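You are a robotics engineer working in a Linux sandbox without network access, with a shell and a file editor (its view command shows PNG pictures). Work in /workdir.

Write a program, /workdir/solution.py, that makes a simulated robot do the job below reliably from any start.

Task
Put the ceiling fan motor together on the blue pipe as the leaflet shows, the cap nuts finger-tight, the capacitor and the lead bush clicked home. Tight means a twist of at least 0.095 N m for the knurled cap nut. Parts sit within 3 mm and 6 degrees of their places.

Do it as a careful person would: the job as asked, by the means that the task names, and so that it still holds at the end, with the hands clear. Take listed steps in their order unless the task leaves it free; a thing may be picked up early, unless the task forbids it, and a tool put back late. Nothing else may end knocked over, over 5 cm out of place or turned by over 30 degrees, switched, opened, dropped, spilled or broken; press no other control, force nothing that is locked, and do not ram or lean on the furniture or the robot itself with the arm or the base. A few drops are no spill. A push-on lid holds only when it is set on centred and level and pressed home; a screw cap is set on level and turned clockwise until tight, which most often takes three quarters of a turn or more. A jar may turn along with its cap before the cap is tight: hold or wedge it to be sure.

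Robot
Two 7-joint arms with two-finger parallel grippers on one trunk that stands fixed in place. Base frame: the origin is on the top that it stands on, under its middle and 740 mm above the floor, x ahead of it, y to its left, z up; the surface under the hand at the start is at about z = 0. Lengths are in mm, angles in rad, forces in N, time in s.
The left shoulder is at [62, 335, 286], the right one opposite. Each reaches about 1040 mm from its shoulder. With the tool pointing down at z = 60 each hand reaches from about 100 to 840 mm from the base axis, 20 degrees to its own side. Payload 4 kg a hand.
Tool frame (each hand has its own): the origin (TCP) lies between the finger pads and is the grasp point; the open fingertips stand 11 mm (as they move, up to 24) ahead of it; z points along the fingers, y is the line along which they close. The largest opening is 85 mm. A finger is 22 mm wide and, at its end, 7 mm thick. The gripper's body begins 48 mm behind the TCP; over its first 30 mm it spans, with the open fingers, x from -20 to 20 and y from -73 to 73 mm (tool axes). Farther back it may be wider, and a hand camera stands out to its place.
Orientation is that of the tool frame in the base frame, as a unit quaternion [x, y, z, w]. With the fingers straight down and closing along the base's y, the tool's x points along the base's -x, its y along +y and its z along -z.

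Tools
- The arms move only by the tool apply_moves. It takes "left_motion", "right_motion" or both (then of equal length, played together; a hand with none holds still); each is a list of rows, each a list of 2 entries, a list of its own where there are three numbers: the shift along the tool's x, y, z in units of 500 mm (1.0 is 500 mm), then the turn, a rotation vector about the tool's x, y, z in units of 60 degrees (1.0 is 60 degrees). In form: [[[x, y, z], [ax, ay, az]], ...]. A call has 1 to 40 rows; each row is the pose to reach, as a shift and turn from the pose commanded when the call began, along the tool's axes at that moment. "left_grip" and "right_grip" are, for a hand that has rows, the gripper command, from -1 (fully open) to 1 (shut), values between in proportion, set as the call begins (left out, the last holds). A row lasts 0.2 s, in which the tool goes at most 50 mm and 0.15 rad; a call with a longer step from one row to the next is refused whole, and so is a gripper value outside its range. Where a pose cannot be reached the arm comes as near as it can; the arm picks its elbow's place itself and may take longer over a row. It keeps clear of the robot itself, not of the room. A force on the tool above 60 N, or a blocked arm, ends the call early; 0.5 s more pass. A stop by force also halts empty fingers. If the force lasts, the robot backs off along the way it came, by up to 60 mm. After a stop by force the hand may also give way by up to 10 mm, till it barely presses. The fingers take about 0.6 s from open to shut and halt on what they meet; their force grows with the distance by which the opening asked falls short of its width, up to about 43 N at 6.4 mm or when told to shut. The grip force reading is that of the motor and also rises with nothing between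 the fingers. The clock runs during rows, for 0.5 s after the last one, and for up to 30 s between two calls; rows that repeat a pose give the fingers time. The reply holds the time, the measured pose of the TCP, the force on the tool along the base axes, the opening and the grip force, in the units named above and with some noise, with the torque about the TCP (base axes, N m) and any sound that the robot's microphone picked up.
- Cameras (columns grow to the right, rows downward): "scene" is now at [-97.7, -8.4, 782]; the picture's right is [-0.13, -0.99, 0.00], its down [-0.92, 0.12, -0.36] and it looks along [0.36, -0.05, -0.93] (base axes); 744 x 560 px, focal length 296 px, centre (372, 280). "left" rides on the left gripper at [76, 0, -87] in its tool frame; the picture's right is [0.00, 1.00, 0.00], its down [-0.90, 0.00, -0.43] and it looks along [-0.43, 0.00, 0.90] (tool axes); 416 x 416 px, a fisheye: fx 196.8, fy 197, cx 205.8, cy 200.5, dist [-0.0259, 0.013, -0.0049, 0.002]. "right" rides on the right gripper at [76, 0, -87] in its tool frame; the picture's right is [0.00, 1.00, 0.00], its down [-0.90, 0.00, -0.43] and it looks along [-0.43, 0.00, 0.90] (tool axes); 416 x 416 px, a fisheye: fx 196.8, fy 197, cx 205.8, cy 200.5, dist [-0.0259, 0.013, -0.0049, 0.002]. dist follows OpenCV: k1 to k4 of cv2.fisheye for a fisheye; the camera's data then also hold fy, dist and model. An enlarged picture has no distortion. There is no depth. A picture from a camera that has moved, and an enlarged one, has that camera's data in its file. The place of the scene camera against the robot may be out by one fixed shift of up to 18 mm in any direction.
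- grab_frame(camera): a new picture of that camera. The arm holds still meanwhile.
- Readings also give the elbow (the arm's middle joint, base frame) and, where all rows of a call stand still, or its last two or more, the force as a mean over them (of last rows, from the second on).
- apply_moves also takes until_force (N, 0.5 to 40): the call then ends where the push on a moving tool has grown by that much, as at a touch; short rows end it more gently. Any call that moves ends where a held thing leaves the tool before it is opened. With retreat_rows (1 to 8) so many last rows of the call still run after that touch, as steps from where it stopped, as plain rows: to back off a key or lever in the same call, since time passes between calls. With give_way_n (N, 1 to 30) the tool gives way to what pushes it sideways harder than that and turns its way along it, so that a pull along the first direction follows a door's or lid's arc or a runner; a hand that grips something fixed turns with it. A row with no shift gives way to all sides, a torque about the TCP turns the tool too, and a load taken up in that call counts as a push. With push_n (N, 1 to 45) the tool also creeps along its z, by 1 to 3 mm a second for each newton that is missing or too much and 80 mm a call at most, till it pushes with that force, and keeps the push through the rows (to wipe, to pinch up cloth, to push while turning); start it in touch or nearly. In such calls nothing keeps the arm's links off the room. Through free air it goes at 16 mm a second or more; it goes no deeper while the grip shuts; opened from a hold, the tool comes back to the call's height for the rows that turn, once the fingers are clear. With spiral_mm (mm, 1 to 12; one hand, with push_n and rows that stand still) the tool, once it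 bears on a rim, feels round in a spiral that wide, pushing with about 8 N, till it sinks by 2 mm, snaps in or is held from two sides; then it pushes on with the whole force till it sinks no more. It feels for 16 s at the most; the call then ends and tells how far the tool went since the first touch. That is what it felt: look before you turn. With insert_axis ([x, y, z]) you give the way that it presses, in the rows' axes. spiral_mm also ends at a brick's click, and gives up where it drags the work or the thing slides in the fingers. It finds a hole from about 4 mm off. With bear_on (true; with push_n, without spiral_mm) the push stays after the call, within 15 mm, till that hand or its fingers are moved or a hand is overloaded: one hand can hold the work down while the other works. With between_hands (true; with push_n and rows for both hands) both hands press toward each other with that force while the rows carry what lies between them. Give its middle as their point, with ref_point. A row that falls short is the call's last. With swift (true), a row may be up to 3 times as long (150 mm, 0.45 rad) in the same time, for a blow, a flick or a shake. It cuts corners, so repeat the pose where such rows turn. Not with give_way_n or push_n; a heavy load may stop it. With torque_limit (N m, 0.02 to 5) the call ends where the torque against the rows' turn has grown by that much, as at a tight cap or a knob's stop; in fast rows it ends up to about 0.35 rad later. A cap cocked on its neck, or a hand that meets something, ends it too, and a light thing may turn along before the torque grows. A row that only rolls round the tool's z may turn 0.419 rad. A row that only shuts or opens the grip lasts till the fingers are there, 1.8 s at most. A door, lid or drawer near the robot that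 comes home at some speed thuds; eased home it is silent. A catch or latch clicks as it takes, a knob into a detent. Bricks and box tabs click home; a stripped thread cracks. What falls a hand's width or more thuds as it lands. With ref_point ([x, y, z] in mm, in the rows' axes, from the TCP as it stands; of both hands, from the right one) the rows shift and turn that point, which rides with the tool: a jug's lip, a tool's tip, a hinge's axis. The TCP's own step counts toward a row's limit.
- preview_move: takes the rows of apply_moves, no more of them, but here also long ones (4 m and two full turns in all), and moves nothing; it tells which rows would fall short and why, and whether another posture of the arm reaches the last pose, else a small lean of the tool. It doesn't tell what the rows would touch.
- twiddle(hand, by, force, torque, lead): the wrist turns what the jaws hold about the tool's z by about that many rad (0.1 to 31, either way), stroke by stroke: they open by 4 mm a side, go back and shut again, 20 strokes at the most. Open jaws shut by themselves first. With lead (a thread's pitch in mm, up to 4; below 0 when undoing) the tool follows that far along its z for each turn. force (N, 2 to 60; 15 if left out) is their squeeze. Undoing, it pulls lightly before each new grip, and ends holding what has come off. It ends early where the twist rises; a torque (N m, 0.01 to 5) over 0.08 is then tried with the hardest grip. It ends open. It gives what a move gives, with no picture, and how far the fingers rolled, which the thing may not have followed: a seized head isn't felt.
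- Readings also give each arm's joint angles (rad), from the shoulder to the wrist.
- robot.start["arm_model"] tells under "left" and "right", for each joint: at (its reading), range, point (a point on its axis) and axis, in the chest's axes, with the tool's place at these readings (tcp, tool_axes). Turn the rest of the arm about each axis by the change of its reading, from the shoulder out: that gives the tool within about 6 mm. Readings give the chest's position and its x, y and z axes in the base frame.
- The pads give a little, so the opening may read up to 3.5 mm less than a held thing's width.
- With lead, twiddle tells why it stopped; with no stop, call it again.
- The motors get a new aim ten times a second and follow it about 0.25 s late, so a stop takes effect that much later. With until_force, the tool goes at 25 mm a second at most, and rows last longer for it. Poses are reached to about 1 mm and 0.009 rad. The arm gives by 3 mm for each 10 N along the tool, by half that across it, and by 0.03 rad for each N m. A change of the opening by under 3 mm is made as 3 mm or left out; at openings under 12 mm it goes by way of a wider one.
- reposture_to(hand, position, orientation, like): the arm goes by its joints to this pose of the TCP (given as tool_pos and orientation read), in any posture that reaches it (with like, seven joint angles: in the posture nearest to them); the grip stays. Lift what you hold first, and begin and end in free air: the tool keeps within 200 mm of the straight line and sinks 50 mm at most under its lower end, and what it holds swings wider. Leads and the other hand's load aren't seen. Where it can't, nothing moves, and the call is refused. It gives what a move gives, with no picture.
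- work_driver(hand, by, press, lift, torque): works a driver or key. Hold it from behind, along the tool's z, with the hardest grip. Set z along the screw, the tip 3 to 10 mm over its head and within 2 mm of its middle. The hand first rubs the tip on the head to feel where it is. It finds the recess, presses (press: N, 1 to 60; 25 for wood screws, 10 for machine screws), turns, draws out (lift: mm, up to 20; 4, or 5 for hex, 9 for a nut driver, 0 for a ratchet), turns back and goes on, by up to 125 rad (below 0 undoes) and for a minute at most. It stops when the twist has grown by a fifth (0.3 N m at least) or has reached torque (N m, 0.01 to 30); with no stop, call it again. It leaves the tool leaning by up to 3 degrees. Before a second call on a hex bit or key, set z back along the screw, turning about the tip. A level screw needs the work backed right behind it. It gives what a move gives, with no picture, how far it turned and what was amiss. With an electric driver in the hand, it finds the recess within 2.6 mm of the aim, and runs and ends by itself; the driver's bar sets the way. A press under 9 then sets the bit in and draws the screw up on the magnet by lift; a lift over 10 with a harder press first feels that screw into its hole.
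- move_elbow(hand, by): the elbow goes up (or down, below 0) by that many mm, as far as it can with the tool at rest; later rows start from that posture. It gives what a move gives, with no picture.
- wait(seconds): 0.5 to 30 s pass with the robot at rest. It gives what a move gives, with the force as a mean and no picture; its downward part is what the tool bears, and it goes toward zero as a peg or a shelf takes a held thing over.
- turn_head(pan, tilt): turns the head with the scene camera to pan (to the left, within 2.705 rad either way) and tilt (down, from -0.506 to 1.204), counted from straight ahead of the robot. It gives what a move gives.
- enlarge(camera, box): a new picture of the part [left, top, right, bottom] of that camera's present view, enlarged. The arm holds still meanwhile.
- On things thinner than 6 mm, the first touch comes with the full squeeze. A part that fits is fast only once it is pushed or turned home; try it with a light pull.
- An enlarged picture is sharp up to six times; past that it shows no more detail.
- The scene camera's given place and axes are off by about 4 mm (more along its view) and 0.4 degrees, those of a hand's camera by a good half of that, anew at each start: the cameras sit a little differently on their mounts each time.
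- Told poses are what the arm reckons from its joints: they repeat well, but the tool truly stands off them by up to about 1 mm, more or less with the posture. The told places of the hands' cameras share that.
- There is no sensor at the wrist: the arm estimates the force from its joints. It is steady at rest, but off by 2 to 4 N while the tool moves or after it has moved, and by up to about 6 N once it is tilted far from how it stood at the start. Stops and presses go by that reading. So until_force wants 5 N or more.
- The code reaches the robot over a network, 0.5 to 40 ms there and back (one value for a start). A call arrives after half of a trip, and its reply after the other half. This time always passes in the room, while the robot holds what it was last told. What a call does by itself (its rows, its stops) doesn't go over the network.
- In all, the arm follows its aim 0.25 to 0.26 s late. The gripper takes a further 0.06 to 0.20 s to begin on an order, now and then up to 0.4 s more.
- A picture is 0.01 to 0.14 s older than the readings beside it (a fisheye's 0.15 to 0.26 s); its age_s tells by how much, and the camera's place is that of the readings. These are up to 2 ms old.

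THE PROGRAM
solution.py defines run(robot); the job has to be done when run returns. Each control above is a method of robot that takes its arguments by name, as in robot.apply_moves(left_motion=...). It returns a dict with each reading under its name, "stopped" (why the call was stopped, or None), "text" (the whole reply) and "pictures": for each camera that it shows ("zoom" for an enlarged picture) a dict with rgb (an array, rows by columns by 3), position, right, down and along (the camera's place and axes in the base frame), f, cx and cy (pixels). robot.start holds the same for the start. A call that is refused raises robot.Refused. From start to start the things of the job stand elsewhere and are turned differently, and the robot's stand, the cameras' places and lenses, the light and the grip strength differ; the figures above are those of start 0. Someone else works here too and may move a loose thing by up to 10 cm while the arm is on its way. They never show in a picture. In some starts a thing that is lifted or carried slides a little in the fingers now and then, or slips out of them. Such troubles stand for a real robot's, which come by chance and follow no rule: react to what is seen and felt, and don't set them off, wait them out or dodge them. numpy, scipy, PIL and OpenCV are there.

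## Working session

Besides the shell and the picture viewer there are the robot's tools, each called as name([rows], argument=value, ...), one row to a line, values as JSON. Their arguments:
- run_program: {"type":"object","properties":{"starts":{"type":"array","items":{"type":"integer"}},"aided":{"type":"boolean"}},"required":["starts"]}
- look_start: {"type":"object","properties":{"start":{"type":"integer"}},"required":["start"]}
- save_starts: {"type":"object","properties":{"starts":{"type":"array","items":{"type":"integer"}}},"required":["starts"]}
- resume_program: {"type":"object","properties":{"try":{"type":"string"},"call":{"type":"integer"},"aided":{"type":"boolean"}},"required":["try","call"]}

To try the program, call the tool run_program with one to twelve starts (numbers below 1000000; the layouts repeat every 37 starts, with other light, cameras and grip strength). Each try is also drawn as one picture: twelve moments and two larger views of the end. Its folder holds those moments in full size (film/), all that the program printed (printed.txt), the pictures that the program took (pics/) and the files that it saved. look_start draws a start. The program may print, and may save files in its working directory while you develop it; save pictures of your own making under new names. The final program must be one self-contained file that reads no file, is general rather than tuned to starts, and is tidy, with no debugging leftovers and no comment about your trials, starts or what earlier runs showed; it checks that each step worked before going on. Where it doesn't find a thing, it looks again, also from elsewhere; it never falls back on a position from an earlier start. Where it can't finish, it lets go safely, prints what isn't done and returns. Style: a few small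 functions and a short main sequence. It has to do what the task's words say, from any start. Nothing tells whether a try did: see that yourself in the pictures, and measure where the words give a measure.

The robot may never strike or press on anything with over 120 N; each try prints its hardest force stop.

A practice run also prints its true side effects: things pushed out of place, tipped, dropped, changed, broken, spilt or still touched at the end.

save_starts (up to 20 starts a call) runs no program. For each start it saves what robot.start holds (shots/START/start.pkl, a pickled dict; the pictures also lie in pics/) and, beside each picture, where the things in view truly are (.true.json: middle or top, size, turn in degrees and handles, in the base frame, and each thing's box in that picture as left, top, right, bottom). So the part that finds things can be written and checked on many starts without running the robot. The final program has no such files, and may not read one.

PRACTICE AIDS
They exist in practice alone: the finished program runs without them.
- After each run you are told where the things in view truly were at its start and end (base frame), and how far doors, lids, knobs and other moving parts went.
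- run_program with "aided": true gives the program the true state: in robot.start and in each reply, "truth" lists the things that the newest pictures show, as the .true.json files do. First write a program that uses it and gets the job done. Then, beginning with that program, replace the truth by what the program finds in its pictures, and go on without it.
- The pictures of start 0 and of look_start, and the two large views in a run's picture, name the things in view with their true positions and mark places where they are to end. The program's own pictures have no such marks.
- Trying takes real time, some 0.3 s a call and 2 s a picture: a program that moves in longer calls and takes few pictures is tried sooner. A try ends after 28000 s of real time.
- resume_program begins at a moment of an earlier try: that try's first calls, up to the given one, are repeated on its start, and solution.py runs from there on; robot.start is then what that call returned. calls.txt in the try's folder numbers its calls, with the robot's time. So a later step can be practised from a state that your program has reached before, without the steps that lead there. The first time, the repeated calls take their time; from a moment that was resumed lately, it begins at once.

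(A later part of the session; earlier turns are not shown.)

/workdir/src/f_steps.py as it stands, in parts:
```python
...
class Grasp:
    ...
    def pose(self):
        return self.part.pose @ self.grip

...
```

run_program(starts=[0,4,2,13,8,9,16,17], aided=true)

```text
start 0: the program ran to its end; ended at 1120 s after 642 calls; force stops 0; side effects: none; picture: runs/019_start0/film.png
truly, at the start (base frame, mm): black-sealed bearing middle [115.0, -56.0, 5.0], turned -91.0 degrees; rewound fan stator middle [302.0, -177.0, 62.0], turned -136.0 degrees; brass spacer middle [323.0, -408.0, 5.0], turned 39.0 degrees; blue-sealed bearing middle [323.0, -303.0, 6.0], turned 82.0 degrees; brown top cover middle [396.0, 238.0, 12.0], turned -87.0 degrees; red fibre washer middle [189.0, 195.0, 17.0], turned -111.0 degrees; red fibre washer middle [175.0, 157.0, 17.0], turned -111.0 degrees; red fibre washer middle [161.0, 120.0, 17.0], turned -111.0 degrees; red fibre washer middle [146.0, 83.0, 17.0], turned -111.0 degrees; capacitor clip middle [221.0, -53.0, 8.0], turned 3.0 degrees; knurled cap nut middle [148.0, 417.0, 8.0], turned -70.0 degrees; knurled cap nut middle [207.0, 24.0, 8.0], turned 130.0 degrees; knurled cap nut middle [210.0, -107.0, 8.0], turned 166.0 degrees; white running capacitor middle [439.0, -162.0, 14.0], turned 95.0 degrees; black lead bush middle [445.0, -212.0, 7.0], turned -7.0 degrees; motor leaflet middle [581.0, -81.0, 133.0], turned -89.0 degrees
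truly, at the end (base frame, mm): black-sealed bearing middle [335.0, -3.0, 49.0], turned -59.0 degrees; rewound fan stator middle [335.0, -3.0, 104.0], turned -105.0 degrees; brass spacer middle [335.0, -3.0, 86.0], turned 101.0 degrees; blue-sealed bearing middle [336.0, -3.0, 96.0], turned 96.0 degrees; brown top cover middle [336.0, -3.0, 95.0], turned -90.0 degrees; red fibre washer middle [283.0, -56.0, 89.0], turned -143.0 degrees; red fibre washer middle [389.0, 51.0, 89.0], turned -122.0 degrees; red fibre washer middle [390.0, -56.0, 89.0], turned 135.0 degrees; red fibre washer middle [282.0, 50.0, 89.0], turned -42.0 degrees; capacitor clip middle [335.0, -22.0, 119.0], turned -91.0 degrees; knurled cap nut middle [389.0, 51.0, 103.0], turned -149.0 degrees; knurled cap nut middle [282.0, 50.0, 103.0], turned -60.0 degrees; knurled cap nut middle [283.0, -57.0, 103.0], turned 103.0 degrees; white running capacitor middle [335.0, -35.0, 138.0], turned 50.0 degrees; black lead bush middle [335.0, -3.0, 160.0], turned 37.0 degrees
stator: the fingers did not get it
nut: the arm cannot get there
nut: the arm cannot get there

start 4: the program ran to its end; ended at 502 s after 235 calls; force stops 0; side effects: none; picture: runs/019_start4/film.png
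truly, at the start (base frame, mm): black-sealed bearing middle [234.0, -118.0, 5.0], turned -98.0 degrees; rewound fan stator middle [194.0, 88.0, 59.0], turned -112.0 degrees; brass spacer middle [422.0, -230.0, 5.0], turned -35.0 degrees; blue-sealed bearing middle [552.0, -274.0, 6.0], turned 98.0 degrees; brown top cover middle [444.0, 270.0, 12.0], turned 101.0 degrees; capacitor clip middle [224.0, -229.0, 8.0], turned -159.0 degrees; knurled cap nut middle [244.0, 392.0, 8.0], turned 0.0 degrees; knurled cap nut middle [148.0, -39.0, 8.0], turned 77.0 degrees; knurled cap nut middle [191.0, 224.0, 8.0], turned 84.0 degrees; white running capacitor middle [523.0, 3.0, 14.0], turned 123.0 degrees; black lead bush middle [520.0, 73.0, 7.0], turned 173.0 degrees; studded rotor housing middle [385.0, 45.0, 68.0], turned -90.0 degrees; stator rest middle [425.0, -155.0, 13.0], turned -90.0 degrees; washer rest middle [252.0, 282.0, 8.0], turned -101.0 degrees
truly, at the end (base frame, mm): black-sealed bearing middle [385.0, 45.0, 49.0], turned -91.0 degrees; rewound fan stator middle [253.0, -104.0, 59.0], turned -114.0 degrees; brass spacer middle [422.0, -230.0, 5.0], turned -35.0 degrees; blue-sealed bearing middle [552.0, -274.0, 6.0], turned 98.0 degrees; brown top cover middle [179.0, 96.0, 12.0], turned 90.0 degrees; capacitor clip middle [224.0, -229.0, 8.0], turned -159.0 degrees; knurled cap nut middle [244.0, 392.0, 8.0], turned 0.0 degrees; knurled cap nut middle [148.0, -39.0, 8.0], turned 77.0 degrees; knurled cap nut middle [191.0, 224.0, 8.0], turned 84.0 degrees; knurled cap nut middle [483.0, 116.0, 8.0], turned -144.0 degrees; white running capacitor middle [523.0, 3.0, 14.0], turned 123.0 degrees; black lead bush middle [520.0, 73.0, 7.0], turned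 173.0 degrees
black bearing: stopped in row 2 (left hand): the held thing left the tool; the commanded pose is now the measured one
Stopped, since no black bearing was found where it can be taken. Not fitted: black bearing, stator, spacer, blue bearing, cover, washer, washer, washer, washer, nut, nut, nut, nut, clip, capacitor, bush

start 2: the program ran to its end; ended at 715 s after 399 calls; force stops 0; side effects: fm washer0 is still touched; picture: runs/019_start2/film.png
truly, at the start (base frame, mm): black-sealed bearing middle [235.0, 165.0, 5.0], turned -121.0 degrees; rewound fan stator middle [357.0, -85.0, 63.0], turned 10.0 degrees; blue-sealed bearing middle [514.0, 8.0, 6.0], turned 68.0 degrees; brown top cover middle [470.0, 454.0, 12.0], turned 86.0 degrees; red fibre washer middle [339.0, 496.0, 17.0], turned -90.0 degrees; red fibre washer middle [339.0, 456.0, 17.0], turned -90.0 degrees; red fibre washer middle [338.0, 416.0, 17.0], turned -90.0 degrees; red fibre washer middle [338.0, 376.0, 17.0], turned -90.0 degrees; capacitor clip middle [185.0, 32.0, 8.0], turned 59.0 degrees; knurled cap nut middle [309.0, 243.0, 8.0], turned -140.0 degrees; knurled cap nut middle [287.0, 287.0, 8.0], turned 124.0 degrees; knurled cap nut middle [386.0, 283.0, 8.0], turned 96.0 degrees; white running capacitor middle [199.0, -60.0, 14.0], turned -18.0 degrees; black lead bush middle [508.0, 189.0, 7.0], turned 168.0 degrees; studded rotor housing middle [385.0, 145.0, 68.0], turned -90.0 degrees; washer rest middle [338.0, 436.0, 8.0], turned -90.0 degrees
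truly, at the end (base frame, mm): black-sealed bearing middle [385.0, 145.0, 49.0], turned -136.0 degrees; rewound fan stator middle [385.0, 145.0, 104.0], turned 57.0 degrees; blue-sealed bearing middle [385.0, 145.0, 96.0], turned 116.0 degrees; brown top cover middle [385.0, 146.0, 95.0], turned 1.0 degrees; red fibre washer middle [438.0, 93.0, 199.0], turned 158.0 degrees; red fibre washer middle [339.0, 456.0, 17.0], turned -90.0 degrees; red fibre washer middle [338.0, 416.0, 17.0], turned -90.0 degrees; red fibre washer middle [338.0, 376.0, 17.0], turned -90.0 degrees; capacitor clip middle [185.0, 32.0, 8.0], turned 59.0 degrees; knurled cap nut middle [309.0, 243.0, 8.0], turned -140.0 degrees; knurled cap nut middle [287.0, 287.0, 8.0], turned 124.0 degrees; knurled cap nut middle [386.0, 283.0, 8.0], turned 96.0 degrees; white running capacitor middle [199.0, -60.0, 14.0], turned -18.0 degrees; black lead bush middle [508.0, 189.0, 7.0], turned 168.0 degrees; studded rotor housing middle [385.0, 145.0, 68.0], turned -89.0 degrees; stator rest middle [406.0, -42.0, 13.0], turned -61.0 degrees
black bearing: it slipped out
stator: it is not there as expected
stator: it is not there as expected
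stator: it is not there as expected
stator: it is not there as expected
washer: it did not go down into its place
washer: there is no place to set it down
washer: there is no place to set it down
washer: there is no place to set it down
washer: there is no place to set it down
washer: there is no place to set it down
washer: there is no place to set it down
washer: there is no place to set it down
washer: there is no place to set it down
washer: there is no place to set it down

start 13: the program ran to its end; ended at 471 s after 266 calls; force stops 0; side effects: fm washer1 is still touched; picture: runs/019_start13/film.png
truly, at the start (base frame, mm): black-sealed bearing middle [227.0, -29.0, 5.0], turned -156.0 degrees; rewound fan stator middle [186.0, -146.0, 59.0], turned -147.0 degrees; brass spacer middle [356.0, -182.0, 5.0], turned 20.0 degrees; blue-sealed bearing middle [156.0, 18.0, 6.0], turned -3.0 degrees; brown top cover middle [342.0, 289.0, 12.0], turned -95.0 degrees; red fibre washer middle [172.0, 407.0, 17.0], turned -80.0 degrees; red fibre washer middle [179.0, 368.0, 17.0], turned -80.0 degrees; red fibre washer middle [187.0, 328.0, 17.0], turned -80.0 degrees; red fibre washer middle [194.0, 289.0, 17.0], turned -80.0 degrees; capacitor clip middle [474.0, -242.0, 8.0], turned -167.0 degrees; knurled cap nut middle [112.0, 390.0, 8.0], turned 34.0 degrees; knurled cap nut middle [333.0, 455.0, 8.0], turned -168.0 degrees; knurled cap nut middle [183.0, 87.0, 8.0], turned 49.0 degrees; knurled cap nut middle [-50.0, 382.0, 8.0], turned -101.0 degrees; white running capacitor middle [248.0, -270.0, 14.0], turned -164.0 degrees; black lead bush middle [51.0, -249.0, 7.0], turned -120.0 degrees
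truly, at the end (base frame, mm): black-sealed bearing middle [285.0, 95.0, 49.0], turned -157.0 degrees; rewound fan stator middle [285.0, 95.0, 104.0], turned -85.0 degrees; brass spacer middle [285.0, 95.0, 86.0], turned 31.0 degrees; blue-sealed bearing middle [285.0, 95.0, 96.0], turned 59.0 degrees; brown top cover middle [285.0, 96.0, 95.0], turned 180.0 degrees; red fibre washer middle [172.0, 407.0, 17.0], turned -80.0 degrees; red fibre washer middle [172.0, 408.0, 191.0], turned -80.0 degrees; red fibre washer middle [187.0, 328.0, 17.0], turned -80.0 degrees; red fibre washer middle [338.0, 42.0, 89.0], turned -46.0 degrees; capacitor clip middle [474.0, -242.0, 8.0], turned -167.0 degrees; knurled cap nut middle [112.0, 390.0, 8.0], turned 34.0 degrees; knurled cap nut middle [333.0, 455.0, 8.0], turned -168.0 degrees; knurled cap nut middle [-50.0, 382.0, 8.0], turned -101.0 degrees; white running capacitor middle [248.0, -270.0, 14.0], turned -164.0 degrees; black lead bush middle [51.0, -249.0, 7.0], turned -120.0 degrees; washer rest middle [183.0, 348.0, 8.0], turned -80.0 degrees
washer: the arm cannot get there
washer: the arm cannot get there
washer: the arm finds no way there
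washer: the arm finds no way there
washer: the arm cannot get there
washer: there is no place to set it down
washer: there is no place to set it down
washer: there is no place to set it down
washer: there is no place to set it down
washer: there is no place to set it down
washer: there is no place to set it down
washer: there is no place to set it down
washer: there is no place to set it down
washer: there is no place to set it down
washer: there is no place to set it down

start 8: the program ran to its end; ended at 1146 s after 662 calls; force stops 0; side effects: none; picture: runs/019_start8/film.png
truly, at the start (base frame, mm): black-sealed bearing middle [246.0, -275.0, 5.0], turned 90.0 degrees; rewound fan stator middle [250.0, -110.0, 59.0], turned -131.0 degrees; blue-sealed bearing middle [247.0, 17.0, 6.0], turned 58.0 degrees; brown top cover middle [421.0, 328.0, 12.0], turned 3.0 degrees; red fibre washer middle [228.0, 311.0, 17.0], turned -90.0 degrees; red fibre washer middle [228.0, 271.0, 17.0], turned -90.0 degrees; red fibre washer middle [228.0, 231.0, 17.0], turned -90.0 degrees; red fibre washer middle [228.0, 191.0, 17.0], turned -90.0 degrees; capacitor clip middle [468.0, -332.0, 8.0], turned 151.0 degrees; knurled cap nut middle [440.0, 465.0, 8.0], turned -163.0 degrees; knurled cap nut middle [162.0, 46.0, 8.0], turned -33.0 degrees; white running capacitor middle [394.0, -244.0, 14.0], turned -133.0 degrees; black lead bush middle [302.0, -299.0, 7.0], turned -90.0 degrees; studded rotor housing middle [335.0, 95.0, 68.0], turned -90.0 degrees; motor leaflet middle [625.0, 167.0, 133.0], turned -90.0 degrees; stator rest middle [375.0, -105.0, 13.0], turned -90.0 degrees
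truly, at the end (base frame, mm): black-sealed bearing middle [333.0, 95.0, 49.0], turned 127.0 degrees; rewound fan stator middle [334.0, 95.0, 104.0], turned -87.0 degrees; blue-sealed bearing middle [333.0, 95.0, 96.0], turned 59.0 degrees; brown top cover middle [334.0, 94.0, 95.0], turned -1.0 degrees; red fibre washer middle [386.0, 41.0, 89.0], turned 106.0 degrees; red fibre washer middle [282.0, 150.0, 89.0], turned -48.0 degrees; red fibre washer middle [388.0, 148.0, 89.0], turned -132.0 degrees; capacitor clip middle [334.0, 76.0, 119.0], turned -88.0 degrees; knurled cap nut middle [388.0, 147.0, 103.0], turned -149.0 degrees; knurled cap nut middle [386.0, 41.0, 103.0], turned -138.0 degrees; knurled cap nut middle [279.0, 42.0, 103.0], turned -104.0 degrees; knurled cap nut middle [281.0, 149.0, 103.0], turned 164.0 degrees; white running capacitor middle [335.0, 63.0, 139.0], turned 71.0 degrees; black lead bush middle [334.0, 95.0, 160.0], turned -107.0 degrees
housing: the arm fell short
black bearing: it slipped out
black bearing: the fingers did not get it
blue bearing: it slipped out

start 9: the program ran to its end; ended at 961 s after 520 calls; force stops 0; side effects: none; picture: runs/019_start9/film.png
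truly, at the start (base frame, mm): black-sealed bearing middle [531.0, 94.0, 5.0], turned -133.0 degrees; rewound fan stator middle [484.0, -75.0, 64.0], turned -20.0 degrees; blue-sealed bearing middle [336.0, -197.0, 6.0], turned -15.0 degrees; brown top cover middle [442.0, 387.0, 12.0], turned -89.0 degrees; red fibre washer middle [275.0, 362.0, 17.0], turned -75.0 degrees; red fibre washer middle [286.0, 323.0, 17.0], turned -75.0 degrees; red fibre washer middle [297.0, 285.0, 17.0], turned -75.0 degrees; red fibre washer middle [307.0, 246.0, 17.0], turned -75.0 degrees; capacitor clip middle [205.0, -74.0, 8.0], turned 94.0 degrees; knurled cap nut middle [240.0, 442.0, 8.0], turned 127.0 degrees; knurled cap nut middle [247.0, 120.0, 8.0], turned 90.0 degrees; knurled cap nut middle [194.0, 247.0, 8.0], turned -54.0 degrees; white running capacitor middle [124.0, -23.0, 14.0], turned 53.0 degrees; black lead bush middle [326.0, 4.0, 7.0], turned 34.0 degrees; studded rotor housing middle [385.0, 95.0, 68.0], turned -90.0 degrees; stator rest middle [423.0, -92.0, 13.0], turned -82.0 degrees
truly, at the end (base frame, mm): black-sealed bearing middle [385.0, 93.0, 49.0], turned -176.0 degrees; rewound fan stator middle [385.0, 93.0, 104.0], turned -38.0 degrees; blue-sealed bearing middle [385.0, 94.0, 96.0], turned 20.0 degrees; brown top cover middle [385.0, 94.0, 95.0], turned -176.0 degrees; red fibre washer middle [329.0, 143.0, 89.0], turned -40.0 degrees; capacitor clip middle [205.0, -74.0, 8.0], turned 94.0 degrees; knurled cap nut middle [240.0, 442.0, 8.0], turned 127.0 degrees; knurled cap nut middle [247.0, 120.0, 8.0], turned 90.0 degrees; knurled cap nut middle [194.0, 247.0, 8.0], turned -54.0 degrees; white running capacitor middle [124.0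, -23.0, 14.0], turned 53.0 degrees; black lead bush middle [326.0, 4.0, 7.0], turned 34.0 degrees
washer: it is not to be seen in its place
washer: it is not to be seen in its place
Stopped, since no washer was found where it can be taken. Not fitted: washer, washer, nut, nut, nut, nut, clip, capacitor, bush

start 16: the program ran to its end; ended at 632 s after 279 calls; force stops 0; side effects: none; picture: runs/019_start16/film.png
truly, at the start (base frame, mm): black-sealed bearing middle [282.0, -161.0, 5.0], turned -159.0 degrees; rewound fan stator middle [288.0, 145.0, 59.0], turned 132.0 degrees; brass spacer middle [475.0, 8.0, 5.0], turned 167.0 degrees; blue-sealed bearing middle [417.0, -55.0, 6.0], turned 156.0 degrees; brown top cover middle [774.0, -103.0, 12.0], turned 169.0 degrees; capacitor clip middle [561.0, -154.0, 8.0], turned 0.0 degrees; white running capacitor middle [144.0, -64.0, 14.0], turned 164.0 degrees; black lead bush middle [512.0, 143.0, 7.0], turned 29.0 degrees; motor leaflet middle [545.0, -329.0, 133.0], turned 180.0 degrees; studded rotor housing middle [545.0, -35.0, 68.0], turned -180.0 degrees; stator rest middle [345.0, -75.0, 13.0], turned 180.0 degrees
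truly, at the end (base frame, mm): black-sealed bearing middle [282.0, -161.0, 5.0], turned -159.0 degrees; rewound fan stator middle [246.0, 2.0, 59.0], turned 115.0 degrees; brass spacer middle [475.0, 8.0, 5.0], turned 167.0 degrees; blue-sealed bearing middle [417.0, -55.0, 6.0], turned 156.0 degrees; brown top cover middle [347.0, 203.0, 12.0], turned -90.0 degrees; red fibre washer middle [695.0, 63.0, 17.0], turned -179.0 degrees; capacitor clip middle [561.0, -154.0, 8.0], turned 0.0 degrees; knurled cap nut middle [679.0, 164.0, 8.0], turned 163.0 degrees; knurled cap nut middle [447.0, 77.0, 8.0], turned 93.0 degrees; knurled cap nut middle [617.0, 123.0, 8.0], turned -129.0 degrees; white running capacitor middle [144.0, -64.0, 14.0], turned 164.0 degrees; black lead bush middle [513.0, 138.0, 7.0], turned 32.0 degrees
housing: stopped (left hand): the held thing left the tool; the commanded pose is now the measured one
Stopped, since no housing was found where it can be taken. Not fitted: black bearing, stator, spacer, blue bearing, cover, washer, washer, washer, washer, nut, nut, nut, nut, clip, capacitor, bush

start 17: the program ran to its end; ended at 925 s after 544 calls; force stops 0; side effects: none; picture: runs/019_start17/film.png
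truly, at the start (base frame, mm): black-sealed bearing middle [226.0, 173.0, 5.0], turned -86.0 degrees; rewound fan stator middle [149.0, -159.0, 59.0], turned -59.0 degrees; brass spacer middle [447.0, 13.0, 5.0], turned -123.0 degrees; blue-sealed bearing middle [488.0, -157.0, 6.0], turned -64.0 degrees; brown top cover middle [413.0, 298.0, 12.0], turned 169.0 degrees; red fibre washer middle [231.0, 368.0, 17.0], turned -80.0 degrees; red fibre washer middle [238.0, 328.0, 17.0], turned -80.0 degrees; red fibre washer middle [245.0, 289.0, 17.0], turned -80.0 degrees; red fibre washer middle [251.0, 249.0, 17.0], turned -80.0 degrees; capacitor clip middle [342.0, -293.0, 8.0], turned -19.0 degrees; knurled cap nut middle [185.0, 444.0, 8.0], turned 13.0 degrees; knurled cap nut middle [98.0, 515.0, 8.0], turned -129.0 degrees; knurled cap nut middle [150.0, 105.0, 8.0], turned -166.0 degrees; knurled cap nut middle [199.0, 531.0, 8.0], turned 33.0 degrees; white running capacitor middle [277.0, -131.0, 14.0], turned 83.0 degrees; black lead bush middle [359.0, -188.0, 7.0], turned -46.0 degrees
truly, at the end (base frame, mm): black-sealed bearing middle [337.0, 145.0, 49.0], turned -121.0 degrees; rewound fan stator middle [337.0, 145.0, 104.0], turned -31.0 degrees; brass spacer middle [337.0, 145.0, 86.0], turned -126.0 degrees; blue-sealed bearing middle [337.0, 144.0, 96.0], turned -51.0 degrees; brown top cover middle [337.0, 144.0, 95.0], turned 179.0 degrees; red fibre washer middle [392.0, 197.0, 89.0], turned -136.0 degrees; red fibre washer middle [282.0, 93.0, 89.0], turned -144.0 degrees; red fibre washer middle [389.0, 90.0, 89.0], turned -51.0 degrees; red fibre washer middle [285.0, 199.0, 89.0], turned -51.0 degrees; capacitor clip middle [337.0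, 125.0, 119.0], turned -89.0 degrees; knurled cap nut middle [284.0, 199.0, 103.0], turned -106.0 degrees; knurled cap nut middle [391.0, 197.0, 103.0], turned 74.0 degrees; knurled cap nut middle [389.0, 90.0, 103.0], turned 75.0 degrees; knurled cap nut middle [282.0, 93.0, 103.0], turned -105.0 degrees; white running capacitor middle [337.0, 112.0, 139.0], turned -93.0 degrees; black lead bush middle [337.0, 145.0, 160.0], turned -137.0 degrees
```

```bash
cd /workdir; grep -H -E 'left the tool' runs/019*/log.txt | cut -c10-200; echo; L(){ awk -v a=$2 -v b=$3 '$1>=a && $1<=b' runs/019_start$1/log.txt | grep -v -E 'enlar|previ| update |turn_|grab_' | cut -c1-${4:-190}; }; L 4 58 80; echo; grep -n TROUBLE runs/019_start2/log.txt | head -8
```

```text
start16/log.txt: 101    251     . repos l  [504.8 176.  234.6] F [-0.9  2.2  0.8] gap 0.0 gf 23.2 stopped (left hand): the held thing left the tool; the commanded pose is now the measured one
start16/log.txt: 101    251 TROUBLE housing: stopped (left hand): the held thing left the tool; the commanded pose is now the measured one
start2/log.txt: 176    373     . apply r  [235.3 165.6  87.4] F [ 0.1  3.7 -0.5] gap 0.0 gf 28.6 stopped in row 5 (right hand): the held thing left the tool; the commanded pose is now the mea
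start4/log.txt:  72    156     . apply l  [384.6  44.1 129.1] F [0.5 0.8 2.9] gap 0.0 gf 25.3 stopped in row 2 (left hand): the held thing left the tool; the commanded pose is now the measure
start4/log.txt:  73    157 TROUBLE black bearing: stopped in row 2 (left hand): the held thing left the tool; the commanded pose is now the measured one
start8/log.txt: 156    325     . apply l  [ 245.3 -274.7   86.9] F [ 0.4  0.1 -0.1] gap 0.0 gf 28.6 stopped in row 5 (left hand): the held thing left the tool; the commanded pose is now the m
start8/log.txt: 283    525     . apply l  [246.3  17.5  85.4] F [ 0.4  0.2 -0.4] gap 23.9 gf 0.2 stopped in row 4 (left hand): the held thing left the tool; the commanded pose is now the meas

  59    141     . apply l {'left_grip': -0.04} [ 233.1 -117.6  217. ] F [0.  2.2 1.3] gap 44.8 gf 0.1  
  60    142     . apply l  [ 233.6 -118.3   87.7] F [-0.1  0.1  2.8] gap 44.8 gf 0.1  
  61    142   fit locate q 1.00 x 0.53 -0.20 0.001 0.000 0.000 -0.000 [233.5 -118.2 0.0 | tilt 0.0 yaw -0.0] TRUTH aled bearing [234.0, -118.0, 5.0] foot 0.0 tilt 0 yaw -98.0
  62    144     . apply l  [ 233.9 -117.7   77.2] F [0.6 0.  2.5] gap 44.8 gf 0.0  
  63    147     . apply l {'until_force': 8} [ 233.6 -118.7   26.8] F [-0.7  1.7  2.4] gap 44.8 gf 0.0  
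  64    148     . apply l {'left_grip': 1.0} [ 233.6 -118.8   27. ] F [-1.5  1.5  2.3] gap 31.7 gf 32.9  
  65    150     . apply l  [ 233.2 -118.1   87. ] F [-0.2  0.4  0.5] gap 31.7 gf 33.2  
  66    151     . apply l  [ 233.2 -118.8  217.9] F [0.1 0.4 1.2] gap 31.7 gf 32.3  
  66    151 put left black bearing [  1.   -0.3   0.  384.8]
  67    153     . repos l  [363.1  66.5 217.4] F [0.5 1.3 0.4] gap 31.7 gf 32.5  
  68    154     . apply l  [363.6  66.  149.8] F [0.  0.5 2.1] gap 31.7 gf 32.6  
  69    154   fit measure q 1.00 x -0.13 0.52 -0.03 -0.000 0.000 -0.000 [362.7 66.2 122.8 | tilt 0.2 yaw 14.7] TRUTH aled bearing [363.0, 67.0, 128.0] foot 123.0 tilt 0 yaw -83.0
  70    154   fit aimed_seat q 0.62 x -0.04 -0.67 -0.15 0.000 0.000 0.010 [384.2 44.7 37.9 | tilt 0.0 yaw -89.6] TRUTH otor housing [385.0, 45.0, 68.0] foot 38.0 tilt 0 yaw -90.0
  71    155     . apply l  [385.   44.6 149.6] F [-0.1  1.   1. ] gap 31.7 gf 32.5  
  72    156     . apply l  [384.6  44.1 129.1] F [0.5 0.8 2.9] gap 0.0 gf 25.3 stopped in row 2 (left hand): the held thing left the tool; the commanded pose is now the measured one 
  73    157     . apply l  [384.2  43.9 217. ] F [-0.2  0.9  1. ] gap 0.0 gf 25.4  
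  73    157 TROUBLE black bearing: stopped in row 2 (left hand): the held thing left the tool; the commanded pose is now the measured one
  74    159     . wait  
  74    159 survey
  75    161     . repos l  [329.8 330.7 340.4] F [0.2 1.3 2.4] gap 0.0 gf 25.6  
  76    165     . repos l  [549.7 329.4 620.4] F [ 0.9  3.3 -0.9] gap 0.0 gf 26.0  

264: 177    374 TROUBLE black bearing: it slipped out
330: 225    452 TROUBLE stator: it is not there as expected
348: 237    465 TROUBLE stator: it is not there as expected
366: 249    480 TROUBLE stator: it is not there as expected
387: 264    504 TROUBLE stator: it is not there as expected
596: 390    699 TROUBLE washer: it did not go down into its place
599: 391    700 TROUBLE washer: there is no place to set it down
602: 392    702 TROUBLE washer: there is no place to set it down
```

```bash
cd /workdir; cat > /tmp/L <<'EOF'
#!/bin/bash
# L run_start from to [width]
awk -v a=$2 -v b=$3 '$1>=a && $1<=b' /workdir/runs/$1/log.txt | grep -v -E '\. enlar|\. previ *$| update |turn_|grab_' | sed 's/; the commanded pose.*one//; s/ 0\.000//g; s/ -0\.000//g; s/^ *\([0-9]*\) *[0-9]* */\1 /; s/ gf [0-9.]*//' | cut -c1-${4:-190}
EOF
chmod +x /tmp/L; /tmp/L 019_start2 378 400; echo; /tmp/L 019_start13 236 266 230
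```

```text
378 . repos l  [425.1 106.9 213.9] F [1.7 1.3 1.3] gap 13.3  
379 . apply l  [425.2 107.7 142.4] F [2.  1.  0.7] gap 13.3  
380 fit measure q 0.23 x -2.05 -0.16 -0.30 -0.004 [423.8 109.4 122.9 | tilt 0.2 yaw -44.9] TRUTH fibre washer [424.0, 107.0, 128.0] foot 126.0 tilt 1 yaw 159.0
380 fit measure q 0.77 x -0.01 -0.68 -3.00 0.001 -0.061 [425.4 108.6 125.6 | tilt 3.3 yaw -44.9] TRUTH fibre washer [424.0, 107.0, 128.0] foot 126.0 tilt 1 yaw 159.0
381 fit aimed_seat q 0.62 x 0.06 0.15 0.00 0.002 [387.4 145.1 38.0 | tilt 0.0 yaw -89.6] TRUTH otor housing [386.0, 144.0, 68.0] foot 38.0 tilt 0 yaw -90.0
382 . apply l  [441.1  92.3 140.3] F [2.2 2.2 0.9] gap 13.3  
383 . apply l  [440.   92.  118.9] F [1.4 2.1 0.9] gap 13.3  
384 . apply l {'until_force': 7.0} [440.2  91.8 111.7] F [0.6 1.3 0.8] gap 13.3 stopped in row 7 (left hand): the force on the tool changed by as much as was asked; the commanded pose now li
385 fit measure q 0.65 x -0.20 -0.16 -0.05 -0.003 [440.9 92.2 94.9 | tilt 0.4 yaw -44.6] TRUTH fibre washer [440.0, 91.0, 97.0] foot 95.0 tilt 4 yaw 160.0
386 . apply l {'spiral_mm': 4} [438.6  94.  112.3] F [2.  0.6 0.3] gap 13.3 stopped in row 1 (left hand): it sank and bears again, or is held from two sides 
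387 . apply l {'until_force': 7.0} [438.7  93.9 112.2] F [2.1 0.9 0.9] gap 13.3 stopped in row 4 (left hand): the force on the tool changed by as much as was asked; the commanded pose now li
388 . apply l {'spiral_mm': 4} [438.   94.7 112.5] F [2.7 0.4 1.4] gap 13.3 stopped in row 1 (left hand): it sank and bears again, or is held from two sides 
389 . apply l {'until_force': 7.0} [438.1  94.5 112.3] F [2.2 0.4 1.8] gap 13.3 stopped in row 4 (left hand): the force on the tool changed by as much as was asked; the commanded pose now li
390 . apply l  [437.4  94.3 214. ] F [1.9 0.4 1.6] gap 13.3  
390 TROUBLE washer: it did not go down into its place
391 . wait  
391 set_down left
391 TROUBLE washer: there is no place to set it down
392 . wait  
392 set_down left
392 TROUBLE washer: there is no place to set it down
393 . wait  
393 set_down left
393 TROUBLE washer: there is no place to set it down
394 . wait  
394 set_down left
394 TROUBLE washer: there is no place to set it down
395 . wait  
395 set_down left
395 TROUBLE washer: there is no place to set it down
396 . wait  
396 set_down left
396 TROUBLE washer: there is no place to set it down
397 . wait  
397 set_down left
397 TROUBLE washer: there is no place to set it down
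398 . wait  
398 set_down left
398 TROUBLE washer: there is no place to set it down
399 . wait  
399 set_down left
399 TROUBLE washer: there is no place to set it down
399 CAP
399 END

236 . repos l  [329.4 330.  340.4] F [ 2.9 -0.4 -0.8] gap 57.5  
237 . repos l  [207.2 385.3 214.7] F [ 1.8 -0.6  1.4] gap 57.5  
238 . apply l {'left_grip': -1.0} [207.9 385.4 214.6] F [ 1.6 -0.4  1. ] gap 85.3  
239 sight left washer [179.2 368.9 15.0 | tilt 0.0 yaw 100.0] tool [177.2 379.8 36.2 | tilt 43.0 yaw 100.0]
240 . repos l  [170.5 420.1 211. ] F [-2.8 -1.1  0.4] gap 85.3  
242 . apply l {'left_grip': 0.39} [170.5 420.  211. ] F [-2.7 -1.2  0.6] gap 25.9  
243 . apply l  [169.2 419.8  80.4] F [-0.8 -1.8  0.7] gap 25.9  
244 fit locate q 0.75 x 1.02 0.10 -0.005 [178.9 369.8 15.0 | tilt 0.0 yaw 100.0] TRUTH fibre washer [179.0, 368.0, 17.0] foot 15.0 tilt 0 yaw -80.0
244 fit locate q 0.12 x 2.91 0.57 -0.017 [182.6 371.6 15.0 | tilt 0.0 yaw 100.0] TRUTH fibre washer [179.0, 368.0, 17.0] foot 15.0 tilt 0 yaw -80.0
244 fit locate q 0.21 x 0.90 0.09 -0.007 [181.2 373.6 15.0 | tilt 0.0 yaw 100.0] TRUTH fibre washer [179.0, 368.0, 17.0] foot 15.0 tilt 0 yaw -80.0
244 fit locate q 0.75 x -3.13 -1.43 0.019 [178.9 369.9 15.0 | tilt 0.0 yaw 100.0] TRUTH fibre washer [179.0, 368.0, 17.0] foot 15.0 tilt 0 yaw -80.0
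244 fit locate q 0.15 x 1.84 -0.43 -0.011 [174.8 370.7 15.0 | tilt 0.0 yaw 100.0] TRUTH fibre washer [179.0, 368.0, 17.0] foot 15.0 tilt 0 yaw -80.0
244 fit locate q 0.75 x 4.39 -2.77 -0.024 [178.9 369.8 15.0 | tilt 0.0 yaw 100.0] TRUTH fibre washer [179.0, 368.0, 17.0] foot 15.0 tilt 0 yaw -80.0
244 fit locate q 0.76 x 5.16 1.63 -0.028 [178.9 369.8 15.0 | tilt 0.0 yaw 100.0] TRUTH fibre washer [179.0, 368.0, 17.0] foot 15.0 tilt 0 yaw -80.0
245 . apply l  [171.  414.5  72.8] F [0.6 1.2 0.4] gap 25.9  
246 . apply l {'until_force': 8} [176.9 381.2  35.5] F [-0.3  0.   0.6] gap 25.9  
247 . apply l {'left_grip': 1.0} [176.8 381.2  35.7] F [-1.2 -0.6  0. ] gap 14.3  
248 . apply l  [170.1 421.2  80. ] F [-3.5 -1.5  0.8] gap 14.3  
249 . apply l  [169.8 421.5 210.4] F [-1.3 -1.3 -0.8] gap 14.3  
249 set_down left
249 TROUBLE washer: there is no place to set it down
250 . wait  
250 set_down left
250 TROUBLE washer: there is no place to set it down
251 . wait  
251 set_down left
251 TROUBLE washer: there is no place to set it down
252 . wait  
252 set_down left
252 TROUBLE washer: there is no place to set it down
253 . wait  
253 set_down left
253 TROUBLE washer: there is no place to set it down
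254 . wait  
254 set_down left
254 TROUBLE washer: there is no place to set it down
255 . wait  
255 set_down left
255 TROUBLE washer: there is no place to set it down
256 . wait  
256 set_down left
256 TROUBLE washer: there is no place to set it down
257 . wait  
257 set_down left
257 TROUBLE washer: there is no place to set it down
258 . wait  
258 set_down left
258 TROUBLE washer: there is no place to set it down
258 CAP
258 END
```

```bash
cd /workdir; ls; wc -l src/*; cat build.sh; cat src/a_geometry.py src/b_parts.py
```

```text
__pycache__
build.sh
dev
pics
runs
shots
solution.py
src
start0
  102 src/a_geometry.py
  154 src/b_parts.py
  250 src/c_vision.py
  139 src/d_arm.py
  131 src/e_bench.py
  153 src/f_steps.py
  533 src/g_shop.py
 1462 total
#!/bin/bash
# build.sh final | dev | fast  [steps to do] [cap on troubles]
cd /workdir
cat src/*.py | sed -e :a -e '/^\n*$/{$d;N;ba' -e '}' > solution.py
if [ "$1" != final ]; then (echo; echo "FAST, UPTO, CAP = $([ "$1" = fast ] && echo True || echo False), ${2:-None}, ${3:-10}"; cat dev/hooks.py) >> solution.py; fi
python3 -m py_compile solution.py && wc -l solution.py
"""Puts the ceiling fan motor together on the blue pipe, in the order of its leaflet.

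Lengths are in mm and angles in rad. A pose is a 4 x 4 matrix in the base frame. The pose
of a part has its origin in the middle of the part's foot and its z along the part's axis.
"""
from contextlib import suppress
from dataclasses import dataclass, replace
from itertools import islice, product

import cv2
import numpy as np
from numpy.linalg import inv
from scipy.ndimage import gaussian_filter1d
from scipy.spatial.transform import Rotation

UP = np.array([0., 0., 1.])
FULL_TURN = tuple(np.arange(24) * np.pi / 12)


class Failed(Exception):
    """A move or a step did not work."""


class Missing(Failed):
    """No part was found that can be taken."""


class NoWay(Failed):
    """The robot has refused a move."""


# ---------------------------------------------------------------- poses

def shift(x=0., y=0., z=0.):
    return np.array([[1, 0, 0, x], [0, 1, 0, y], [0, 0, 1, z], [0, 0, 0, 1.]])


def turn(x=0., y=0., z=0.):
    pose = np.eye(4)
    pose[:3, :3] = cv2.Rodrigues(np.array([x, y, z], float))[0]
    return pose


def at(pose):
    return pose[:3, 3]


def spin(pose):
    return Rotation.from_matrix(pose[:3, :3]).as_rotvec()


def heading(pose):
    return np.arctan2(pose[1, 0], pose[0, 0])


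def carry(pose, points):
    return np.asarray(points) @ pose[:3, :3].T + at(pose)


def length(vectors):
    return np.linalg.norm(vectors, axis=-1)


def unit(vectors):
    return vectors / length(vectors)[..., None]


def apart(a, b):
    """Distance between two poses, seen from above."""
    return length(at(a)[:2] - at(b)[:2])


def alike(a, b, distance, angle):
    return length(at(a) - at(b)) < distance and np.trace(a[:3, :3].T @ b[:3, :3]) > 1 + 2 * np.cos(angle)


def at_height(pose, z):
    return shift(z=z - pose[2, 3]) @ pose


def pointing(yaw, lean=0.):
    """Fingers down with the hand camera towards yaw; a positive lean raises the camera."""
    return turn(z=yaw) @ turn(y=-lean) @ np.diag([1., -1, -1, 1])


def ring(radius, x=0., count=16):
    angles = np.arange(count) * 2 * np.pi / count
    return np.column_stack([x + radius * np.cos(angles), radius * np.sin(angles)])


def disc(radius):
    return np.vstack([ring(radius, count=10), ring(radius / 2, count=5)])


def patch(xs, ys):
    return np.array(list(product(xs, ys)), float)


def raised(points, z):
    return np.column_stack([points, np.full(len(points), z)])


# ---------------------------------------------------------------- the things on the table

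@dataclass
class Kind:
    """What a thing looks like, what room it takes and how it is held."""
    solids: tuple             # upright tubes: x, y, inner radius, outer radius, bottom, top
    level: float              # height of the marks
    marks: tuple = ()         # (colour, points seen from above), the first round; '-red' is any but red
    yaws: tuple = (0.,)       # headings that look different
    least: float = .5         # how well the marks must agree
    edges: tuple = ()
    width: float = 0.         # between the pads
    grip: float = 2.          # height of the fingertips over the foot
    sides: tuple = FULL_TURN  # where the hand camera may be
    leans: tuple = (0, .17, -.17, .35, -.35, .52, -.52, .75, -.75)
    lean: float = .55         # how far the hand may lean against the axis while fitting it

    @property
    def radius(self):
        return max(np.hypot(x, y) + outer for x, y, _, outer, _, _ in self.solids)

    @property
    def height(self):
        return max(solid[-1] for solid in self.solids)


def rod(radius, top, x=0., y=0., bottom=0.):
    return x, y, -1e3, radius, bottom, top


def edge(contrast, *profile, xy=(0, 0)):
    """The outline of a turned shape, a profile of (radius, height); a radius below 0 is a hole's."""
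    return np.array(contrast), np.array(profile, float), np.array([*xy, 0.])


LIGHT, RED, BRASS, BLUE, STEEL = np.array([[.6, .6, .6], [.8, -.8, 0], [.4, .4, -.8], [-.6, 0, .6], [0, .5, .8]])
PIPE = np.array([-.8, .3, .5])
STUDS = 53.4 * np.array([(1, 1), (-1, -1), (1, -1), (-1, 1)])
STUD_ENDS = tuple(edge(STEEL, (2.4, 59.5), (3, 58.9), (3, 52), xy=xy) for xy in STUDS)
ON_PIPE = 38.    # height of the housing's foot
RIDGE, LEDGE = 15., 8.    # heights of the washers' rail
CUP = 31.5       # from the shaft to the cup of the clip
HALF_TURN = tuple(np.arange(36) * np.pi / 36)

LEAFLET = Kind(
    (rod(100, 0),), 10, yaws=tuple(np.radians(a + b) for a in range(0, 360, 90) for b in range(-15, 16, 3)),
    marks=(('neutral', disc(8)), ('neutral', patch((-6, 4), range(-195, 196, 15))),
           ('table', patch((-22,), range(-195, 196, 15))), ('table', patch((-10, 0), (-240, 240)))))
KINDS = {
    'pipe': Kind(
        ((0, 0, 59.5, 69.5, 0, 48.5), *(rod(14, 4, x) for x in (-82, 82))), 48.5,
        edges=(edge(PIPE, (69.5, 0), (69.5, 48.5)), edge(-LIGHT, (59.5, 48.5)), edge(-PIPE, (-59.5, 0), (-59.5, 48.5)))),
    'housing': Kind(
        (rod(69, 6), (0, 0, 56.5, 69, 0, 45), (0, 0, 56.5, 83, 32, 45), *(rod(3, 60, *xy, 45) for xy in STUDS)), 45,
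        width=42, grip=7, leans=(0,),
        marks=(('ruddy', ring(75, count=32)), ('grey', ring(61, count=32)), ('-ruddy', ring(61)), ('-ruddy', ring(92))),
        edges=(edge(RED, (83, 45)), edge(-RED, (66.2, 45)), edge(LIGHT, (21.05, 12)))),
    'cover': Kind(
        (rod(83, 3.6), rod(63, 11), rod(23, 24)), 3, width=45, grip=13,
        marks=(('ruddy', np.vstack([ring(79, count=32), ring(58)])), ('-ruddy', ring(88, count=32)), ('-copper', ring(46))),
        edges=(edge(RED, (83, 0), (83, 3.5)), edge(LIGHT, (22.5, 24)),
               *(edge(-RED, (-3.6, 0), (-3.6, 3.5), xy=xy) for xy in STUDS))),
    'stator': Kind(
        (rod(56, 40), rod(7, 118)), 36, width=12, grip=74,
        edges=(edge(-LIGHT, (3.4, 118)), edge(LIGHT, (11.15, 37)))),
    'leaning stator': Kind(
        (rod(56, 60), rod(35, 122)), 36, least=.42, width=12, grip=74,
        marks=(('warm', np.vstack([ring(46, count=32), ring(31)])), ('-warm', disc(18)), ('-warm', ring(66)))),
    'rail': Kind(
        tuple(rod(24, 11, x) for x in range(-60, 61, 30)), 6, yaws=HALF_TURN,
        marks=(('warm', disc(10)), ('warm', patch(range(-72, 73, 12), (-16, 16))),
               ('-warm', patch(range(-72, 73, 12), (-29, 29))), ('-warm', patch((-90, 90), (-10, 0, 10))))),
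    'rest': Kind(
        (rod(35, 25),), 25,
        marks=(('wood', ring(29)), ('wood', ring(25)), ('wood', ring(18)), ('table', ring(48)))),
    'clip': Kind(
        (rod(11, 16), rod(17, 16, CUP)), 16, yaws=tuple(np.arange(48) * np.pi / 24), width=21, grip=3,
        marks=(('white', ring(8.5)), ('white', ring(15, CUP)), ('-white', disc(3)),
               ('-white', np.vstack([ring(15)[3:-2], ring(21, CUP)[np.r_[-5:6]]]))),
        edges=(edge(LIGHT, (10.5, 16)), edge(-LIGHT, (6.3, 16)), edge(LIGHT, (16.7, 16), xy=(CUP, 0))),
        sides=tuple(np.radians((-20, 0, 20, 160, 180, 200)))),
    'lying capacitor': Kind(
        tuple(rod(15, 27, x) for x in (-13, 0, 13)), 17, yaws=HALF_TURN, width=27, grip=4, sides=(0, np.pi),
        marks=(('grey', disc(9)), ('white', patch(range(-20, 21, 5), (-4, 4))),
               ('grey', patch(range(-20, 21, 5), (-9, 9))), ('table', patch(range(-20, 21, 5), (-19, 19))),
               ('-white', patch((-29, 29), (-8, 0, 8))))),
    'blue bearing': Kind(
        (rod(17.5, 11),), 11, least=.35, width=35,
        marks=(('bluer', ring(12.5)), ('lighter', ring(16)), ('lighter', ring(9)), ('-bluer', ring(7)), ('-lighter', ring(20))),
        edges=(edge(-BLUE, (10.4, 11)), edge(BLUE, (14.7, 11)))),
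    'black bearing': Kind(
        (rod(16, 10),), 10, least=.35, width=32, grip=4,
        marks=(('lighter', ring(14.4)), ('lighter', ring(7.5)), ('-bluer', ring(12)),
               *(('-lighter', ring(radius)) for radius in (4, 11, 18))),
        edges=(edge(LIGHT, (8.8, 10)), edge(-LIGHT, (13.2, 10)))),
    'capacitor': Kind(
        (rod(13.5, 48),), 48, width=27, grip=26, lean=.1,
        marks=(('white', ring(12.5)), ('neutral', disc(9)), ('-white', disc(9)), ('-neutral', ring(19)),
               ('table', ring(40))),
        edges=(edge(-LIGHT, (11.4, 48)),)),
    'spacer': Kind(
        (rod(11, 9),), 9, least=.6, width=22,
        marks=(('yellower', ring(9.6)), ('-yellower', ring(18)), ('-yellower', disc(2)), ('-warm', ring(18))),
        edges=(edge(BRASS, (11, 0), (11, 9)), edge(-LIGHT, (8.2, 9)))),
    'bush': Kind(
        (rod(10, 14),), 7, least=.8, width=20, grip=3, lean=.1,
        marks=(('dark', disc(8)), ('-dark', ring(18)), ('-neutral', ring(21))),
        edges=(edge(-LIGHT, (10, 0), (10, 13), (9, 14)), edge(-LIGHT, (3, 14)))),
    'nut': Kind(
        (rod(7, 15),), 7, least=.6, width=13.5, grip=3.5, lean=.1,
        marks=(('brass', disc(5)), ('-brass', ring(14))),
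        edges=(edge(BRASS, (6.9, 0), (6.9, 8), (6.7, 10), (5.9, 12.2), (4.5, 13.8), (2.4, 14.8), (0, 15)),)),
    'washer': Kind(
        (rod(7, 3),), 18, width=14, grip=.5, lean=.8,
        marks=(('red', ring(5.2)), ('-red', ring(11))),
        edges=(edge(RED, (7.1, 0), (7.1, 3)), edge(-RED, (-3.3, 0), (-3.3, 3)))),
}
HOUSING_ON_PIPE = replace(KINDS['housing'], level=ON_PIPE + KINDS['housing'].level)


@dataclass(eq=False)
class Thing:
    name: str
    pose: np.ndarray
    score: float = 1.    # 0 once it was not there when it was to be taken

    @property
    def kind(self):
        return KINDS[self.name]

    @property
    def part(self):
        """Its name, however it lies."""
        return self.name.replace('lying ', '').replace('leaning ', '')

    def stands_for(self, old):
        """Whether this is a new sight of an old thing."""
        distance = apart(self.pose, old.pose)
        if self.part == old.part:
            return distance < old.kind.radius + 15
        return distance < 8 and 'rail' not in (self.name, old.name)

    def solids(self):
        """Its tubes in the base frame."""
        tubes = np.array(self.kind.solids, float)
        middles = carry(self.pose, raised(tubes[:, :2], 0))
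        return np.column_stack([middles[:, :2], tubes[:, 2:4], tubes[:, 4:] + self.pose[2, 3]])

    def rims(self):
        """Points round it and under it."""
        rims = [raised(ring(outer, x, 12), min(top, 30)) for x, _, _, outer, _, top in self.kind.solids]
        return carry(self.pose, np.vstack([*rims, np.zeros(3)]))
```

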